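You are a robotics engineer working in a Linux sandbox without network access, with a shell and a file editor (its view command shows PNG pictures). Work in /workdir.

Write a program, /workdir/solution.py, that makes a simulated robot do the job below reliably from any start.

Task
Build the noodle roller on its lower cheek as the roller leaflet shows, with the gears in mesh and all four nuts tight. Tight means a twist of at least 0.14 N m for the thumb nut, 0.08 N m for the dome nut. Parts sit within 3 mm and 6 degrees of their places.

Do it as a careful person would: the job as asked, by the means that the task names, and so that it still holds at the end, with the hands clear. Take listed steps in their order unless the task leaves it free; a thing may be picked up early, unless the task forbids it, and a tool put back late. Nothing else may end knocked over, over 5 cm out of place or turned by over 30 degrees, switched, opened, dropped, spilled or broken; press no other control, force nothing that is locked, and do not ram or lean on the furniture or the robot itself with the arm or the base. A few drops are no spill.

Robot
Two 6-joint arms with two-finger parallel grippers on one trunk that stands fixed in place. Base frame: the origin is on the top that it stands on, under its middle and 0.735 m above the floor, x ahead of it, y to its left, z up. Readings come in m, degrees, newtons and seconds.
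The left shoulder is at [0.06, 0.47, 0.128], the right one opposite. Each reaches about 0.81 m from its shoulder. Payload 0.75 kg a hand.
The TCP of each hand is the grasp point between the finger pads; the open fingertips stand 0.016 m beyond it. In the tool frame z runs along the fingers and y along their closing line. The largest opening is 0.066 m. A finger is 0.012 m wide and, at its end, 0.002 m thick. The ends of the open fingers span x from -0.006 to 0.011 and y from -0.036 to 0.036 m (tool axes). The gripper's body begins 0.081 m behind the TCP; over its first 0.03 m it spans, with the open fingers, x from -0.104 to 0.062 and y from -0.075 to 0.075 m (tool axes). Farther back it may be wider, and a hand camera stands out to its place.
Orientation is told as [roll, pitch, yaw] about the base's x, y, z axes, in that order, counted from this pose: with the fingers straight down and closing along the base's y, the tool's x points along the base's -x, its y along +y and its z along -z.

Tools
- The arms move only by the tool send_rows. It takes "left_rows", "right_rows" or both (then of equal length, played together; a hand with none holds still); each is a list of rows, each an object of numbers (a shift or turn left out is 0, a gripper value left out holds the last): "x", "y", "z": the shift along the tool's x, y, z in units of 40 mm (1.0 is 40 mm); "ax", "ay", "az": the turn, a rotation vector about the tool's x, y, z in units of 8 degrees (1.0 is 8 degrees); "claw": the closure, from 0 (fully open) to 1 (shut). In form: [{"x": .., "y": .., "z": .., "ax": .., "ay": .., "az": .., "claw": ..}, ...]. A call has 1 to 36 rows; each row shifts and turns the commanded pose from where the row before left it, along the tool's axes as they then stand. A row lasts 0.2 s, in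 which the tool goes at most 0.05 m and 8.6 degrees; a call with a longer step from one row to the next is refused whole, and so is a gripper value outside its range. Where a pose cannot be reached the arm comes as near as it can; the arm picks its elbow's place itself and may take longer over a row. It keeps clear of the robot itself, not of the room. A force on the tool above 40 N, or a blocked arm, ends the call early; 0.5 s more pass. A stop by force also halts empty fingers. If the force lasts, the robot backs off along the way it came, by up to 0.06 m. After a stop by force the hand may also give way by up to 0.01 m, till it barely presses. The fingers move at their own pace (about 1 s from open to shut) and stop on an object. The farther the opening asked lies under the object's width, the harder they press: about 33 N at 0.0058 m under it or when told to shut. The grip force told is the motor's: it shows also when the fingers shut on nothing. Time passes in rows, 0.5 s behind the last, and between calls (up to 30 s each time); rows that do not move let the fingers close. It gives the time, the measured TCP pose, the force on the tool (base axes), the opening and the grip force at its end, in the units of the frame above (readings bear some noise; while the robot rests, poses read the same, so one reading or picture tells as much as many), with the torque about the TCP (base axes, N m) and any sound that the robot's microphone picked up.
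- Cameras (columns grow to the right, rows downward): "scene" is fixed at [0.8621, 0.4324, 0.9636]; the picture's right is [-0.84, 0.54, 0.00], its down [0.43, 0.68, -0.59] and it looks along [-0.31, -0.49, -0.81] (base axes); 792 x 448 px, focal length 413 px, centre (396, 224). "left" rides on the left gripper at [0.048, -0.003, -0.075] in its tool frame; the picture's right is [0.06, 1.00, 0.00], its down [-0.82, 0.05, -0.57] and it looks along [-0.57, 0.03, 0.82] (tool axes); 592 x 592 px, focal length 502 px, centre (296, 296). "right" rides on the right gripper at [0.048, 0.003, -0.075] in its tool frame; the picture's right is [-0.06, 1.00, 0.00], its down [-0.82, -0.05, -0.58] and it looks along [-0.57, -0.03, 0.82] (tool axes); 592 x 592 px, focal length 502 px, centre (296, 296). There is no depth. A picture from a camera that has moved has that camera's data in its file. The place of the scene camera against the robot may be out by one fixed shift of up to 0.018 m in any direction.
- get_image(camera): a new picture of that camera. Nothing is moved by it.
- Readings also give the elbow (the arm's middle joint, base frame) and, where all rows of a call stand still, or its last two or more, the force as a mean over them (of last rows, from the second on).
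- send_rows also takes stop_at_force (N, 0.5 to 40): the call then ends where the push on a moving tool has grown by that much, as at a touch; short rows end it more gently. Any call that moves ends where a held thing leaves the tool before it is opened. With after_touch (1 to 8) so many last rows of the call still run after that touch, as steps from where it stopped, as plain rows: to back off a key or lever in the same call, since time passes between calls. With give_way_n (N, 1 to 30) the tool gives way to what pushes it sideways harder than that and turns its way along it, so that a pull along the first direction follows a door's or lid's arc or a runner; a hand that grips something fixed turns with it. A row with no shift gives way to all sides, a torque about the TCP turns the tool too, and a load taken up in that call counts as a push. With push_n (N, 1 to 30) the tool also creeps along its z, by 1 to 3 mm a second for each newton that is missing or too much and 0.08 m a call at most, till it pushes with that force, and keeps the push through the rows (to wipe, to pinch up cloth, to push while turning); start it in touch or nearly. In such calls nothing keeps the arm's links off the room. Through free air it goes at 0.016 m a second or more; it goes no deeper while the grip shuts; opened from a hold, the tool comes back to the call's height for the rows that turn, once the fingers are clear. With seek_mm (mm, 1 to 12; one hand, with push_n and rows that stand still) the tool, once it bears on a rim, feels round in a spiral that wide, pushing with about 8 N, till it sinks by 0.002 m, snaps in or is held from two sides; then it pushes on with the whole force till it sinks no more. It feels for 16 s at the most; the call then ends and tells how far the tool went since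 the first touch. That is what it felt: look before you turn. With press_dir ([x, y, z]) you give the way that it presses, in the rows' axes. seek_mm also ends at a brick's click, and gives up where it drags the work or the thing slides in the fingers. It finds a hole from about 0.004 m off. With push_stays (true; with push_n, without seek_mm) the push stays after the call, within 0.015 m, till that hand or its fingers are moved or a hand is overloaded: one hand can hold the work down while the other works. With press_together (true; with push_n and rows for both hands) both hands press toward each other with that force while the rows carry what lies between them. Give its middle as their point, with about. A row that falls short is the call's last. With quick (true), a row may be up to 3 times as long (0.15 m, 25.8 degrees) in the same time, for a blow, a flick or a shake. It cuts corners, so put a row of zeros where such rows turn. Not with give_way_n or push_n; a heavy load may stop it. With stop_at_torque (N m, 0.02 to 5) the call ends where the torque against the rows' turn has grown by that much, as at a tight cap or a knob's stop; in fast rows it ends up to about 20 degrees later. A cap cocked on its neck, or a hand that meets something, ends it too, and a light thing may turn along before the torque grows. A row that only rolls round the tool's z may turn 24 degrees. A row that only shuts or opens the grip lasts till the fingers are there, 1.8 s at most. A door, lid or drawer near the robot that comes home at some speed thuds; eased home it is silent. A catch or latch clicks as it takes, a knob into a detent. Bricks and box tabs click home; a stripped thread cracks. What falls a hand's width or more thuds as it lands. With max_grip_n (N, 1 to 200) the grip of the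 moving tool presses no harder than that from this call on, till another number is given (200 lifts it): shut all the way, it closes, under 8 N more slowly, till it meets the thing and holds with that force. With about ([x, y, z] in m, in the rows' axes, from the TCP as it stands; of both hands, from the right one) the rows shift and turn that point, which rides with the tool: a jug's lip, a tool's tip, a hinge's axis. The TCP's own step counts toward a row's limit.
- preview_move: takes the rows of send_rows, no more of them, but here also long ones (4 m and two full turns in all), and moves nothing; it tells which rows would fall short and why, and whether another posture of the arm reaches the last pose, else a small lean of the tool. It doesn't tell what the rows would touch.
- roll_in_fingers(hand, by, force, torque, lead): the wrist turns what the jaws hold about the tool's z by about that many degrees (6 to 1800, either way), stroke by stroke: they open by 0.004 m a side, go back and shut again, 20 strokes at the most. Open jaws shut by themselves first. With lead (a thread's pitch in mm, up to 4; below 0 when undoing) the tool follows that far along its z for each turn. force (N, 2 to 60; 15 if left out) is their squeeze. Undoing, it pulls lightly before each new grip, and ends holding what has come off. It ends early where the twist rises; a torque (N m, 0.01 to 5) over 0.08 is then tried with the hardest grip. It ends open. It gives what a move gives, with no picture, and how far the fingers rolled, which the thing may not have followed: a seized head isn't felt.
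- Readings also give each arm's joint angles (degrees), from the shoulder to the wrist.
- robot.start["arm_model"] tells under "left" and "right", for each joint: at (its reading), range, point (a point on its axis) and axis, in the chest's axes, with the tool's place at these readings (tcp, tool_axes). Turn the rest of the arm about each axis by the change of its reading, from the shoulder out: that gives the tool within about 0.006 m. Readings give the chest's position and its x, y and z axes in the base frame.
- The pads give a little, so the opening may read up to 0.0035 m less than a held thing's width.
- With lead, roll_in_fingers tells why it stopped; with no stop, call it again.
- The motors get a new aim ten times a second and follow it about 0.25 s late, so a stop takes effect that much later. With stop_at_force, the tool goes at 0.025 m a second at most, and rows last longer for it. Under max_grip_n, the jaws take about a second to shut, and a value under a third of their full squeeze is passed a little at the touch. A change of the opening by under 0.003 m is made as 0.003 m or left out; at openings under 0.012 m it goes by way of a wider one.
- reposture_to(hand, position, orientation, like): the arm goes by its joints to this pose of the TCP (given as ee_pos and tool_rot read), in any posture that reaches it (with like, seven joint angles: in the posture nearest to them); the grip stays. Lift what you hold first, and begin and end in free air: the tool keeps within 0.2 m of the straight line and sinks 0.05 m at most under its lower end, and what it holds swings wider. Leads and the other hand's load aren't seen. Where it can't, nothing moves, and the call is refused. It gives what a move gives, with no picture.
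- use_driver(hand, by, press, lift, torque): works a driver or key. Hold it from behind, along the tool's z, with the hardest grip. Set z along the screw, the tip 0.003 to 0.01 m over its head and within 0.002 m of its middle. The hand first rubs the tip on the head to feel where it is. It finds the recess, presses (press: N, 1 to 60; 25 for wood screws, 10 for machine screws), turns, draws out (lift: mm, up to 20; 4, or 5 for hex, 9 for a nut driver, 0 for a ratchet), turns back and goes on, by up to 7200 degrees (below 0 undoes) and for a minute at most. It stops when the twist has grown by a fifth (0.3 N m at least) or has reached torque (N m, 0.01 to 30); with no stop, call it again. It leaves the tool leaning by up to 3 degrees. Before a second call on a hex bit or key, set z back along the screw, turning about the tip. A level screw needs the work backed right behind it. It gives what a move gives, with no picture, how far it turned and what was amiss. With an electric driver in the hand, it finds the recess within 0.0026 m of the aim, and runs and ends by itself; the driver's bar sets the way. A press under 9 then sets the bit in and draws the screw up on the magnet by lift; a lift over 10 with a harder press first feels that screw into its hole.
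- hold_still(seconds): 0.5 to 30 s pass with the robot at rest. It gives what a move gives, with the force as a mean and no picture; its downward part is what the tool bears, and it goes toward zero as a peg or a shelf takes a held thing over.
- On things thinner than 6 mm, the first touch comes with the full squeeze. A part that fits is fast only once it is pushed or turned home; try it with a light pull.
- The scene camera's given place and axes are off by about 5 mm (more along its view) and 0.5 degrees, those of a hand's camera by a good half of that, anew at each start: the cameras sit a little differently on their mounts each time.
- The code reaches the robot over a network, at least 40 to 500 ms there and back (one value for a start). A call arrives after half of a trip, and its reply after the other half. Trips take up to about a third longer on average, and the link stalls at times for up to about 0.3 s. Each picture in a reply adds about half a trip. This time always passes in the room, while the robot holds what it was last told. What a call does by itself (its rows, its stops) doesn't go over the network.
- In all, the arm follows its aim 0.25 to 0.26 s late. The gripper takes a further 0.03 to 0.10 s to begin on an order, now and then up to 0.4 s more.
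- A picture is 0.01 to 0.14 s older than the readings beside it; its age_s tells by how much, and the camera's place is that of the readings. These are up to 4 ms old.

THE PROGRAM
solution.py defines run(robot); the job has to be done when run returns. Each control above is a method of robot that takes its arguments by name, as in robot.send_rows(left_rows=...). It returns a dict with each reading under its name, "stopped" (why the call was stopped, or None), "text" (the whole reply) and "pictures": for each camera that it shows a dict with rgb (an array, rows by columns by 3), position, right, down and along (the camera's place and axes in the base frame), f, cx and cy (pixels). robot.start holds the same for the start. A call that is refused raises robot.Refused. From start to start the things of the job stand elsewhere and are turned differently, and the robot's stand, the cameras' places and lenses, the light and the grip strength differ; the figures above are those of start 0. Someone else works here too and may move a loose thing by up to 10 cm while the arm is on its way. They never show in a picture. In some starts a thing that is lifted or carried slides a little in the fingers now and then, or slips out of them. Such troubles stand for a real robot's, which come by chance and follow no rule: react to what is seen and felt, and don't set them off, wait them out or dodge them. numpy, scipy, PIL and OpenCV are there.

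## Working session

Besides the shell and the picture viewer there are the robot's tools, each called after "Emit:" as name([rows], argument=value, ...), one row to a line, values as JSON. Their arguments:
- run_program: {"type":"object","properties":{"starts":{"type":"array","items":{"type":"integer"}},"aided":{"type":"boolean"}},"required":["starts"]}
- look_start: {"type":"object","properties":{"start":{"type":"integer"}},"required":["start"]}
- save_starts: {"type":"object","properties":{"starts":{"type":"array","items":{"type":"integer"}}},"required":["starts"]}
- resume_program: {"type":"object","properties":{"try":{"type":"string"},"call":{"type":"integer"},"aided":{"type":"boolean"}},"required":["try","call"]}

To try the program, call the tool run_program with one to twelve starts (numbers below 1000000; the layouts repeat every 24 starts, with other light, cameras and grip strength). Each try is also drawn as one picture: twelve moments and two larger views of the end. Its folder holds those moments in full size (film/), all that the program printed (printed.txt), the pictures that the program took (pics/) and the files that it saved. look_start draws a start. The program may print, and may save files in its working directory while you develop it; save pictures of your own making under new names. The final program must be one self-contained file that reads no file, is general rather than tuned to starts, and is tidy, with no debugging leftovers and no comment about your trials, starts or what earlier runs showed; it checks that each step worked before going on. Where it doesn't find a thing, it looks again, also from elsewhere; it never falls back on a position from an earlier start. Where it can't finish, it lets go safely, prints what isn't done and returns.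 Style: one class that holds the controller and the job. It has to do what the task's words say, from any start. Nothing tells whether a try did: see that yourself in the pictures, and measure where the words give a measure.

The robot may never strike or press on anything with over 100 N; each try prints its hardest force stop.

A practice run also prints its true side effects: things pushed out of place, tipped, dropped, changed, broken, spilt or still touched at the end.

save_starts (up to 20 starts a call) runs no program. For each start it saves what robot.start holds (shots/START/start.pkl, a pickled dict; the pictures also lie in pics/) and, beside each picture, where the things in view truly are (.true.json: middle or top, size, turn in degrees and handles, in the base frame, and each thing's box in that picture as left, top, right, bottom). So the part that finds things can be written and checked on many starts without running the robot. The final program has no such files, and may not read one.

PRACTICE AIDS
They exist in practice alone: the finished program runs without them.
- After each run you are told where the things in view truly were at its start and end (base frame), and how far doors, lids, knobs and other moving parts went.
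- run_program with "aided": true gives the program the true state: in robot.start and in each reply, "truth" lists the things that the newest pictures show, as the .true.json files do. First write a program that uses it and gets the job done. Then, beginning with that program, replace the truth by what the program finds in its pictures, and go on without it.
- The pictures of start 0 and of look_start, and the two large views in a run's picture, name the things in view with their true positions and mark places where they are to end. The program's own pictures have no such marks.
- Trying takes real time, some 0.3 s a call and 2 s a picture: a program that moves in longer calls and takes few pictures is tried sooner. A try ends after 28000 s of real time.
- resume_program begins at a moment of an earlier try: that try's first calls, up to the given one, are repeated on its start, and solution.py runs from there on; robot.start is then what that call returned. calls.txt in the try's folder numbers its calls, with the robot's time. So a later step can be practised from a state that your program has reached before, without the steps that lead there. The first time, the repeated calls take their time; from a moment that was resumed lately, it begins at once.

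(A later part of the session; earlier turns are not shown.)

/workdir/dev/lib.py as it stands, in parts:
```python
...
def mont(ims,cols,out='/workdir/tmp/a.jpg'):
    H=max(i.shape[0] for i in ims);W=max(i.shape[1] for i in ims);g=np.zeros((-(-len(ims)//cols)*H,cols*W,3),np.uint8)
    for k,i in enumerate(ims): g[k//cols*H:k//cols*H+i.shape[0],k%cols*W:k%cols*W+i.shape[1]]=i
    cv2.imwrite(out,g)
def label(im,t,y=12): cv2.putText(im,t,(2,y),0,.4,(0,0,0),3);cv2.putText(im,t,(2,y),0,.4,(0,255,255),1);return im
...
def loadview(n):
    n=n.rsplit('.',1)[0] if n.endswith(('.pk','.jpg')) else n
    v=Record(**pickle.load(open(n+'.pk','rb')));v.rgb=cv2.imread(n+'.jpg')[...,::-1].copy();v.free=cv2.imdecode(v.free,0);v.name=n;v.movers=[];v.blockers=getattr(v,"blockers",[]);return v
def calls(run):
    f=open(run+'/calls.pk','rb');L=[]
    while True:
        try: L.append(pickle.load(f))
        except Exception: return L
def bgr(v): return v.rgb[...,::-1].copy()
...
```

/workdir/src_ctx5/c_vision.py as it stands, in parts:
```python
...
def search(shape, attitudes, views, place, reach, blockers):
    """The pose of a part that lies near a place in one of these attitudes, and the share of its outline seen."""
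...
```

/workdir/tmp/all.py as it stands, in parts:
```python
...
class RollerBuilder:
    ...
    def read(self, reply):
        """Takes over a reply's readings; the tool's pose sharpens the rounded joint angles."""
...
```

```bash
cd /workdir
dev/lg 019_start0 120 | grep -nE "roller|TROUBLE" | head -12; ls runs/019_start0/v | grep jpg | tail -42 | tr '\n' ' '
```

```text
17:152 pick short roller right L30 c5 [.1 .1 0] .71
18:158 grip short roller [.1 .7 -.4 -.2 0 .3] .71_0.0112
23:174 seated short roller [.1 -1.1 .2] yaw -1.3
24:179 pick long roller right L51 c7 [.8 .2 0] .70
25:187 grip long roller [0 -1.7 -.1 .2 0 .3] .17_0.0082
27:192 TROUBLE the long roller has shifted in the fingers
28:197 grip long roller [0 1.5 -.2 -.8 -.1 .3] .15_0.0078
29:212 confirm long roller [.5 1.3 -2.2 -2.1 .1 -.7] .16
43:298 TROUBLE no long roller is found within reach
57:384 TROUBLE no long roller is found within reach
65:<run_path>.Trouble: no long roller is found within reach
0259.jpg 0262.jpg 0265.jpg 0268.jpg 0271.jpg 0274.jpg 0277.jpg 0280.jpg 0283.jpg 0286.jpg 0289.jpg 0292.jpg 0295.jpg 0298.jpg 0302.jpg 0305.jpg 0308.jpg 0311.jpg 0314.jpg 0317.jpg 0320.jpg 0323.jpg 0326.jpg 0329.jpg 0332.jpg 0335.jpg 0338.jpg 0341.jpg 0345.jpg 0348.jpg 0351.jpg 0354.jpg 0357.jpg 0360.jpg 0363.jpg 0366.jpg 0369.jpg 0372.jpg 0375.jpg 0378.jpg 0381.jpg 0384.jpg 
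```

```bash
cd /workdir && OMP_NUM_THREADS=1 python3 dev/trace.py 019_start0 177 188 | cut -c1-150; cat > tmp/t.py <<'E'
exec(open('/workdir/dev/lib.py').read())
ims=[]
for r,n in (('0',179),('0',187),('0',158)):
    v=loadview(f'/workdir/runs/019_start{r}/v/{n:04d}');ims.append(label(cv2.resize(bgr(v),(400,400)),str(n)))
mont(ims,3)
E
OMP_NUM_THREADS=1 python3 tmp/t.py
```

```text
177 r 8 tip [66.0 -209.6 149.9] cmd- [1.3 1.9 3.0] lead [0.04 -0.16 -0.03 -0.66 -0.50 0.44] F [1.8 -0.0 3.6] w30.1
178 r 2 tip [65.8 -210.3 139.0] cmd- [2.9 -2.0 4.2] lead [-0.32 -0.17 -0.21 -0.63 -0.12 0.31] F [1.0 1.7 3.7] w30.1
179 img right
180 r 2 tip [67.7 -210.6 126.1] cmd- [2.6 -2.6 3.4] lead [-0.46 -0.25 -0.09 -0.29 -0.31 0.19] F [0.9 1.0 3.6] w30.1
181 r 1 tip [67.2 -211.4 122.4] cmd- [4.3 1.0 8.7] lead [-0.14 -0.26 -0.84 -0.42 0.06 0.24] F [-5.3 -3.9 -0.5] w30.1
182 r 1 tip [67.8 -211.7 125.5] cmd- [3.7 2.0 18.3] lead [-0.17 -1.45 -0.73 -0.20 -0.40 0.11] F [2.3 2.1 -2.3] w30.1
183 r 1 tip [68.6 -209.0 125.7] cmd- [2.7 -0.5 5.2] lead [-0.19 -0.15 -0.64 0.20 0.22 -0.22] F [-1.5 0.6 1.4] w30.1
184 r 1 tip [67.9 -210.5 123.9] cmd- [3.2 0.1 6.6] lead [-0.19 -0.23 -0.72 0.15 0.14 -0.32] F [-3.5 -2.6 -0.3] w30.1
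185 r 1 tip [68.9 -212.0 123.6] cmd- [2.2 1.6 6.9] lead [-0.01 -0.33 -0.63 0.16 0.06 -0.11] F [-2.0 -1.4 2.2] w7.8
186 r 5 tip [67.8 -217.1 123.2] cmd- [5.8 6.6 48.0] lead [0.43 -3.65 -1.89 -1.30 0.28 0.09] F [8.1 1.0 -22.7] w8.2
187 img right
188 l 6 tip [-19.6 178.2 175.8] cmd- [3.2 -2.6 11.3] lead [-0.18 -0.27 -1.18 0.76 0.13 -0.67] F [-8.6 3.3 -2.8] w66.0
```

View /workdir/tmp/a.jpg

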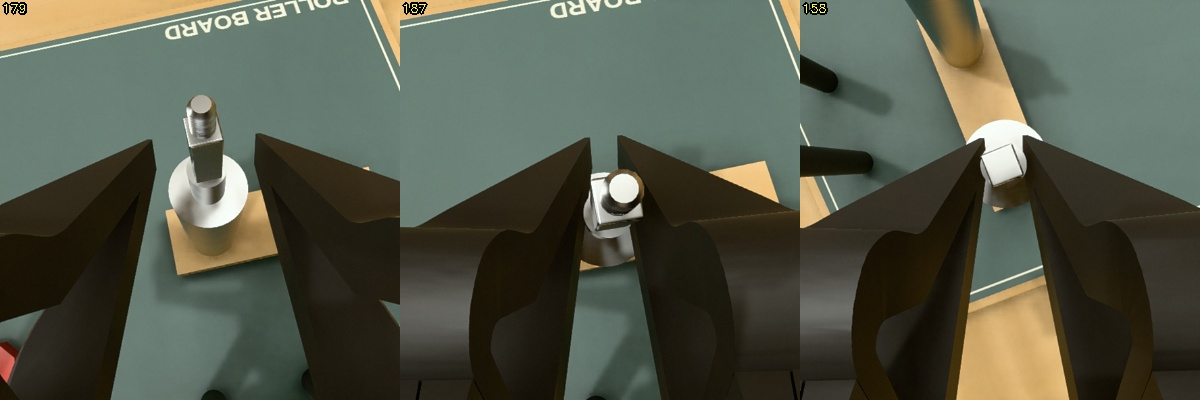

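```bash
cd /workdir && for r in runs/01[4579]_*; do dev/lg $(basename $r) 120 | awk -v r=$(basename $r) '/ pick /{p=$0;n=1} / grip /{if(n){split(p,a,"[");sub(/^[0-9]+ pick /,"",a[1]);split($0,b,"[");print a[1], "[" b[2], r};n=0}'; done | grep -E "roller|sleeve|crank|cheek" | sed 's/_start/_/; s/right/r/; s/left/l/' | sort | head -60
```

```text
crank l L-21 c5  [-.3 -.2 -.3 -.4 0 0] .82_0.0174 019_7
long roller r -21  [.1 -.4 4.7 .5 -.2 -.8] .78_0.0112 014_13
long roller r 6  [.7 .9 0 0 0 -.5] .76_0.0112 014_10
long roller r L45 c7  [-.4 1.0 2.0 -.1 0 -.3] .73_0.0112 019_7
long roller r L48 c7  [-.1 1.2 -1.1 .2 -.1 .2] .68_0.0112 019_13
long roller r L48 c7  [-.4 2.3 1.3 .4 -.1 -.1] .65_0.0112 019_2
long roller r L51 c7  [0 -1.7 -.1 .2 0 .3] .17_0.0082 019_0
long roller r L6 c6  [0 -.6 -1.3 0 0 -.1] .76_0.0112 019_10
short roller r -6  [-.2 -1.5 -3.3 -.3 0 0] .83_0.0112 014_10
short roller r -9  [.5 -1.1 -2.1 .2 -.1 -.5] .82_0.0116 014_13
short roller r L11 c4  [.5 -.2 1.0 0 -.2 -.3] .78_0.0112 019_13
short roller r L27 c5  [.1 1.8 0 -.3 -.4 .1] .68_0.0112 019_7
short roller r L30 c5  [.1 .3 -.1 0 -.1 0] .72_0.0112 019_2
short roller r L30 c5  [.1 .7 -.4 -.2 0 .3] .71_0.0112 019_0
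short roller r L9 c4  [.8 .3 2.5 .1 0 -.2] .79_0.0112 019_10
sleeve l L51 c5  [-.5 .8 0 -.9 .2 -1.6] .67_0.0148 019_7
sleeve r -12  [-.3 -1.3 0 -.4 -.1 -.3] .79_0.015 014_13
sleeve r -21  [.4 -1.3 0 .1 0 -.3] .81_0.0146 014_10
sleeve r -9  [.3 -.1 0 .2 0 -.4] .77_0.0146 014_10
sleeve r 30  [0 -.1 0 -.1 -.2 0] .88_0.0146 014_13
sleeve r 33  [0 0 0 0 0 .3] .89_0.0146 014_10
sleeve r 42  [0 .1 0 .3 -.1 .4] .82_0.0146 014_13
sleeve r L24 c3  [0 -.5 0 .8 0 -1.2] .82_0.0148 019_7
sleeve r L27 c4  [0 -.1 0 -.6 -.1 .2] .70_0.0148 019_2
sleeve r L42 c4  [.3 -.2 0 0 0 .1] .80_0.015 019_13
sleeve r L45 c5  [-.7 .7 0 .1 0 .1] .78_0.015 019_13
sleeve r L48 c9  [-.7 .3 0 0 0 -.2] .75_0.0148 019_2
sleeve r L54 c8  [-.6 .5 0 .2 0 0] .78_0.0148 019_2
sleeve r L56 c7  [.9 .2 0 -.1 0 -.1] .76_0.0148 019_7
sleeve r L9 c3  [.8 -.3 0 0 0 0] .70_0.015 019_13
upper cheek l 27  [-.2 1.4 .4 -.4 0 1.0] .79_0.0476 014_13
upper cheek l 33  [-.1 .1 -.2 .2 .1 -.3] .78_0.0476 014_10
upper cheek l L-14 c9  [.1 .1 -.2 -1.3 0 0] .78_0.0476 019_7
upper cheek l L-30 c10  [0 .1 0 -.5 0 -.2] .77_0.0476 019_13
upper cheek l L39 c11  [0 .5 0 -.2 0 0] .78_0.0476 019_2
```

```bash
cd /workdir && grep -h "leant" runs/019_start{2,6}/log.txt | cut -c1-170 | head -8; cat > tmp/t.py <<'E'
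exec(open('/workdir/dev/lib.py').read())
import re,collections
S=collections.defaultdict(list)
for f in glob.glob('/workdir/runs/019_*/log.txt'):
    kind=None;last=[]
    for l in open(f):
        m=re.search(r'\] (pick|grip) ([a-z ]+?) (left|right|\[).*\] (0\.\d\d)',l)
        if m: kind=m[2];S[kind,m[1]].append(int(float(m[4])*100))
        m=re.search(r'\] see .*?\] (0\.\d\d)',l)
        if m: last.append(int(float(m[1])*100))
        if '] seated' in l: S[kind,'held']+=last[:-1];S[kind,'seated']+=last[-1:];last=[]
        if '] height' in l: S[kind,'height']+=last;last=[]
for k in sorted({k for k,_ in S}): print(k,*[f'{w}:{",".join(map(str,np.percentile(S[k,w],[0,25,50,100]).astype(int)))}' for w in ('pick','grip','held','seated','height') if S[k,w]])
L=calls('/workdir/runs/021_start3');print([round(L[n][2]['clock']-L[n-1][2]['clock'],1) for n in range(92,101)]);print(L[100][2]['text'][-300:])
E
OMP_NUM_THREADS=1 python3 tmp/t.py; sed -n 328,503p src/c_vision.py
```

```text
[211 291s]   !! send_rows ['the right upper arm leant on something, up to 7 N']
[212 292s]   !! send_rows ['the right upper arm leant on something, up to 9 N']
[213 296s]   !! send_rows ['the right upper arm leant on something, up to 9 N']
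[214 296s]   !! send_rows ['the right upper arm leant on something, up to 9 N']
[215 297s]   !! send_rows ['the right upper arm leant on something, up to 8 N']
[216 299s]   !! send_rows ['the right upper arm leant on something, up to 6 N']
[444 612s]   !! send_rows ['the right upper arm leant on something, up to 19 N']
[447 614s]   !! send_rows ['the right upper arm leant on something, up to 18 N']
bush pick:10,79,83,89 grip:51,81,83,92 held:64,81,85,93 seated:76,78,80,88
crank pick:73,73,73,73 grip:82,82,82,82 held:69,70,72,75 seated:73,73,73,73
dome nut pick:82,82,82,82 grip:79,79,79,79 held:76,76,76,76 seated:70,70,70,70 height:40,64,72,74
gear pick:30,33,61,89 grip:88,88,89,90 held:82,83,84,85 seated:78,79,81,84
long roller pick:13,68,69,77 grip:15,29,66,76 held:37,53,71,73 seated:22,64,80,83
short roller pick:71,71,72,77 grip:68,71,72,79 held:73,74,76,81 seated:76,78,80,84
sleeve pick:72,74,81,88 grip:67,70,76,82 held:75,79,80,87 seated:79,82,84,90
thumb nut pick:47,54,66,77 grip:48,62,68,82 held:49,62,66,78 seated:61,65,68,70 height:23,55,59,73
upper cheek pick:76,79,83,83 grip:77,77,78,78 held:81,82,83,85 seated:84,85,87,92
[1.7, 1.2, 2.5, 2.7, 3.0, 2.8, 2.6, 3.2, 3.6]
idth: 0.066
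right_grip_force: 0.0
right_joint angles: [49.8, 4.8, 0.0, 74.4, 0.1, 102.2, 49.6]
right_elbow: [0.1141, -0.4059, 0.4221]
left joints allow a turn about the tool's z of: [150.0, -190.0]
chest position: [-0.0, 0.0003, 0.1279]
chest axes: [[1.0, 0.0, 0.0], [0.0, 1.0, 0.0], [0.0, 0.0, 1.0]]
    """The share of a part's outline that the close-ups confirm."""
    solids, confirmed, total = solids_at(pose, shape.solids) + list(blockers), 0.0, 15.0
    for view in views:
        outline = outline_in(view, shape.edges, pose, solids)
        offsets, strength = snap(view.light, outline, 3)
        confirmed += outline.lengths @ (np.exp(-(offsets / 1.2) ** 2) * np.clip(strength / 0.15 - 0.1, 0, 1))
        total += outline.lengths.sum()
    return confirmed / total


# ---------------------------------------------------------------- finding loose parts

def ramp(values, low, high):
    return np.clip((values - low) / (high - low), 0, 1)


def colour_logs(view):
    """Red against green, green against blue, and brightness."""
    red, green, blue = cv2.split(np.log(light(view, 1.2) + 0.002))
    return cv2.merge([red - green, green - blue, green])


def mat_colour(view, blockers):
    x, y = grid(np.arange(-0.05, 0.22, 0.01), np.arange(-0.35, 0.35, 0.01))
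    points = np.c_[x, y, np.full_like(x, BOARD_TOP)]
    logs = sample(colour_logs(view), project(view, points[in_sight(view, points, blockers)]))
    return np.r_[np.median(logs[:, :2], axis=0), np.percentile(logs[:, 2], 75)] if len(logs) > 100 else None


def tints(view):
    """How much each pixel looks like each material, judged against the mat."""
    warm, yellow, bright = cv2.split(colour_logs(view) - view.mat.astype(np.float32))
    neutral = ramp(warm - 1.2 * yellow, 0.1, 0.24) * ramp(warm, 0.15, 0.25) * ramp(warm, 0.65, 0.55)
    dark = ramp(warm, 0.2, 0.3) * ramp(bright, -0.7, -1.1) * (warm < 1.1) * (yellow < 1.0)
    ground = cv2.morphologyEx(np.where(view.free, blurred(yellow, 3), 9), cv2.MORPH_OPEN, np.ones((111, 111)))
    maps = {"brass": ramp(yellow, 0.7, 1.4) * ramp(yellow - ground, 0.4, 0.9) * (bright > -1.6),
            "black": np.maximum(neutral * ramp(bright, 0.1, -0.3), dark),
            "white": neutral * ramp(bright, 0, 0.5), "steel": neutral * ramp(bright, -0.7, -0.3), "red": ramp(warm, 1.1, 1.4)}
    return {name: cv2.morphologyEx(image, cv2.MORPH_OPEN, np.ones((3, 3) if name == "brass" else (9, 9)))
            for name, image in maps.items()}


def tint_peaks(views, blockers):
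    """For each material, the lone spots just above the bench where the views agree on it, by falling strength."""
    cell = 4 * MM
    xs, ys = np.arange(-0.23, 0.39, cell), np.arange(-0.54, 0.54, cell)
    x, y = grid(xs, ys)
    outside = distances(np.c_[x, y, 0 * x], BOARD).reshape(len(xs), len(ys))
    height = 0.021 - BOARD_TOP * ramp(outside, 0, 0.02)
    points, seen, sums = np.c_[x, y, height.ravel()], 0, {}
    large = [solid for solid in blockers if solid.half.max() > 0.03]
    for view in views:
        sight = norm(points - view.pose[:3, 3]) < 0.52
        sight[sight] = in_sight(view, points[sight], large)
        sight = sight.reshape(len(xs), len(ys))
        seen = seen + sight
        for name, image in tints(view).items():
            sums[name] = sums.get(name, 0) + sight * plan_view(view, image, height, xs, ys)
    disc, peaks = cv2.getStructuringElement(cv2.MORPH_ELLIPSE, (17, 17)), {}
    for name, total in sums.items():
        expanse = cv2.morphologyEx(np.uint8(blurred((total + 0.01) / (seen + 0.01), 1) > 0.15), cv2.MORPH_OPEN, disc)
        share = blurred((total / (seen + 0.5)) ** 2 * (1 - cv2.dilate(expanse, np.ones((3, 3)))), 1.6)
        share *= np.exp(-outside / 0.05)
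        tops = np.flatnonzero((share == cv2.dilate(share, np.ones((7, 7)))) & (share > 0.01))
        peaks[name] = [(share.flat[top], points[top]) for top in sorted(tops, key=share.item, reverse=True)]
    return peaks


def edge_windows(view, half):
    """For eight directions and every pixel, the edge strength in the window round that pixel."""
    image = np.log(view.light + 0.012)
    right, down = cv2.Sobel(image, -1, 1, 0) / 8, cv2.Sobel(image, -1, 0, 1) / 8
    angles = np.arange(8) * np.pi / 8
    across = [norm(right * np.cos(angle) + down * np.sin(angle)) for angle in angles]
    maps = [np.maximum(across[k] - 1.5 * across[k - 4], 0) for k in range(8)]
    maps = [image / (image + 0.12) for image in maps]
    maps = np.array([blurred(image, 0.9) - 0.7 * blurred(image, 3) - 0.06 for image in maps]) * view.free
    maps = np.pad(maps, ((0, 0), (half, half), (half, half)))
    return np.lib.stride_tricks.sliding_window_view(maps, (2 * half + 1,) * 2, axis=(1, 2))


def search(shape, attitudes, views, place, reach, blockers):
    """The pose of a part that lies near a place in one of these attitudes, and the share of its outline seen."""
    views = varied([view for view in views if in_sight(view, place[None] + (0, 0, 8 * MM), blockers)[0]], place, 5)
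    coarse, half = closeups(views[:4], place, shape.radius + reach, 1.4), int(1.4 * reach / MM) + 12
    if not coarse:
        return None, 0.0
    windows = [edge_windows(view, half) for view in coarse]
    steps = np.arange(-reach, reach + MM, 1.5 * MM)
    inside = distances(place * (1, 1, 0), block((-80, -380, -99), (250, 380, 99))) < -reach
    shifts = np.stack(grid(steps, steps, np.linspace(BOARD_TOP, 0, 1 if inside else 6) - BOARD_TOP / 2), 1)
    cells = [np.clip(np.round(project(view, place + shifts) - project(view, place)), -half, half).astype(int) + half
             for view in coarse]
    guesses = []
    for attitude in attitudes:
        pose = resting(shape, attitude, (*place[:2], BOARD_TOP / 2))
        score = np.zeros(len(shifts))
        for view, window, cell in zip(coarse, windows, cells):
            outline = outline_in(view, shape.edges, pose, solids_at(pose, shape.solids[:4]))
            columns, rows = np.round(outline.pixels).astype(int).T
            seen = window[np.round(heading(outline.normals) / 22.5).astype(int) % 8, rows, columns]
            score += np.tensordot(outline.lengths.astype(np.float32), seen, 1)[cell[:, 1], cell[:, 0]]
        guesses.append((score.max(), shift(*shifts[score.argmax()]) @ pose))
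    guesses = [pose for _, pose in sorted(guesses, key=lambda guess: -guess[0])]
    tilts = [round(float(tilt_of(pose))) for pose in guesses]
    guesses = [pose for rank, pose in enumerate(guesses) if tilts[:rank].count(tilts[rank]) < 2][:14]
    guesses = [fit_shape(shape, pose, coarse, [10, 10, 10, 3, 3, 3], (4, 3, 3, 2)) for pose in guesses]
    guesses.sort(key=lambda pose: -agreement(shape, pose, coarse, blockers))
    return best_fit(shape, guesses[:3], closeups(views, place, shape.radius + reach, 1.6), blockers)


def best_fit(shape, guesses, views, blockers):
    """Fits a resting part from each guess, and then from the best one's look-alikes."""
    def fitted(guess):
        pose = fit_shape(shape, guess, views, [8, 8, 8, 3, 3, 3], (4, 3, 2, 2), blockers)
        share = agreement(shape, pose, views, blockers)
        afloat = abs(clearance(placed(pose, shape.edges[:, :3]), 0, blockers)) / MM
        trust = 1 - 0.25 * ramp(afloat, 1.2, 3.5)
        return share * trust, pose

    best = max(map(fitted, guesses), key=lambda fit: fit[0])
    centred = best[1] @ shift(*shape.middle)
    turns = {0: [spin("x", 180)], 90: [spin("z", 30), spin("z", 60)], 360: []}[shape.period]
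    alike = [centred @ turn @ shift(*-shape.middle) @ shift(z=lift) for turn in turns
             for lift in ([0] if shape.period else [0, -4 * MM, -8 * MM])]
    best = max([best, *map(fitted, alike)], key=lambda fit: fit[0])
    return best[1], best[0]


def at_rest(shape, pose):
    """A fitted pose, set exactly level on the board or the table where it nearly is so."""
    middle, tilt = placed(pose, shape.middle), tilt_of(pose)
    reversible = shape is SHAPES["gear"] or shape is SHAPES["upper cheek"] or shape is SHAPES["sleeve"]
    if reversible and pose[2, 2] < pose[0, 2] / 3 - 1e-6:
        return at_rest(shape, pose @ shift(z=2 * shape.middle[2]) @ spin("x", 180))
    if not shape.period:
        pose = shift(*middle) @ spin("z", heading(pose[:3, 2])) @ spin("y", tilt) @ shift(*-shape.middle)
    level = shift(*middle) @ spin("z", yaw_of(pose)) @ spin("x", 180 * (tilt > 90)) @ shift(*-shape.middle)
    for ground in (0, BOARD_TOP):
        drop = placed(level, shape.edges[:, :3])[:, 2].min() - ground
        if abs(wrapped(tilt, 180)) < 9 and abs(drop) < 1.5 * MM:
            return shift(z=-drop) @ level
    return pose


def resting(shape, attitude, place):
    """The pose of a part that rests in an attitude with its middle over a place."""
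    pose = attitude @ shift(*-shape.middle)
    return shift(*place) @ shift(z=-placed(pose, shape.edges[:, :3])[:, 2].min()) @ pose


def round_attitudes(tilts, phases=(0,)):
    return [spin("z", azimuth) @ spin("y", tilt) @ spin("z", phase) for tilt in tilts for phase in phases
            for azimuth in np.linspace(0, 360, 1 + int(27 * np.sin(np.radians(tilt))), endpoint=False)]


def long_attitudes(leans, step=6):
    return [spin("z", yaw) @ spin("y", pitch) @ spin("x", roll) for pitch, roll in leans for yaw in range(0, 360, step)]


ANY_WAY = [round_attitudes([0, 180]), round_attitudes(range(15, 180, 15))]
CRANK_UP = long_attitudes([(12, 0), (0, 0), (26, 0)])
CRANK_OVER = long_attitudes([(pitch, roll) for pitch in (-12, 0, 12) for roll in (-95, 95)] + [(-12, 0)])
LYING = [long_attitudes([(90, 0)], 4), long_attitudes([(82, 0), (98, 0)], 4)]
ATTITUDES = {
    "bush": ANY_WAY, "dome nut": ANY_WAY, "thumb nut": ANY_WAY, "crank": [CRANK_UP, CRANK_OVER],
    "gear": [round_attitudes([0], (0, 7.5, 15, 22.5)), round_attitudes([15, 30, 45, 60, 75, 90], (0, 10, 20))],
    "sleeve": [[np.eye(4)] + LYING[0][:45], LYING[1][:90]], "short roller": LYING, "long roller": LYING,
    "upper cheek": [long_attitudes([(0, 0)], 3), long_attitudes([(10, 0), (-10, 0), (0, 8), (0, -8)])],
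}
MATERIALS = {"red": ["upper cheek"], "white": ["gear"], "black": ["sleeve", "thumb nut"], "brass": ["bush", "dome nut"],
             "steel": ["crank", "long roller", "short roller"]}
ON_SIDE = long_attitudes([(90, 0)], 30)
RESTS = {**dict.fromkeys(["bush", "thumb nut", "dome nut", "sleeve", "gear"], [np.eye(4)] + ON_SIDE),
         "crank": long_attitudes([(11, 0), (0, 89), (0, -89)], 30),
         "short roller": ON_SIDE, "long roller": ON_SIDE, "upper cheek": [np.eye(4)]}
```

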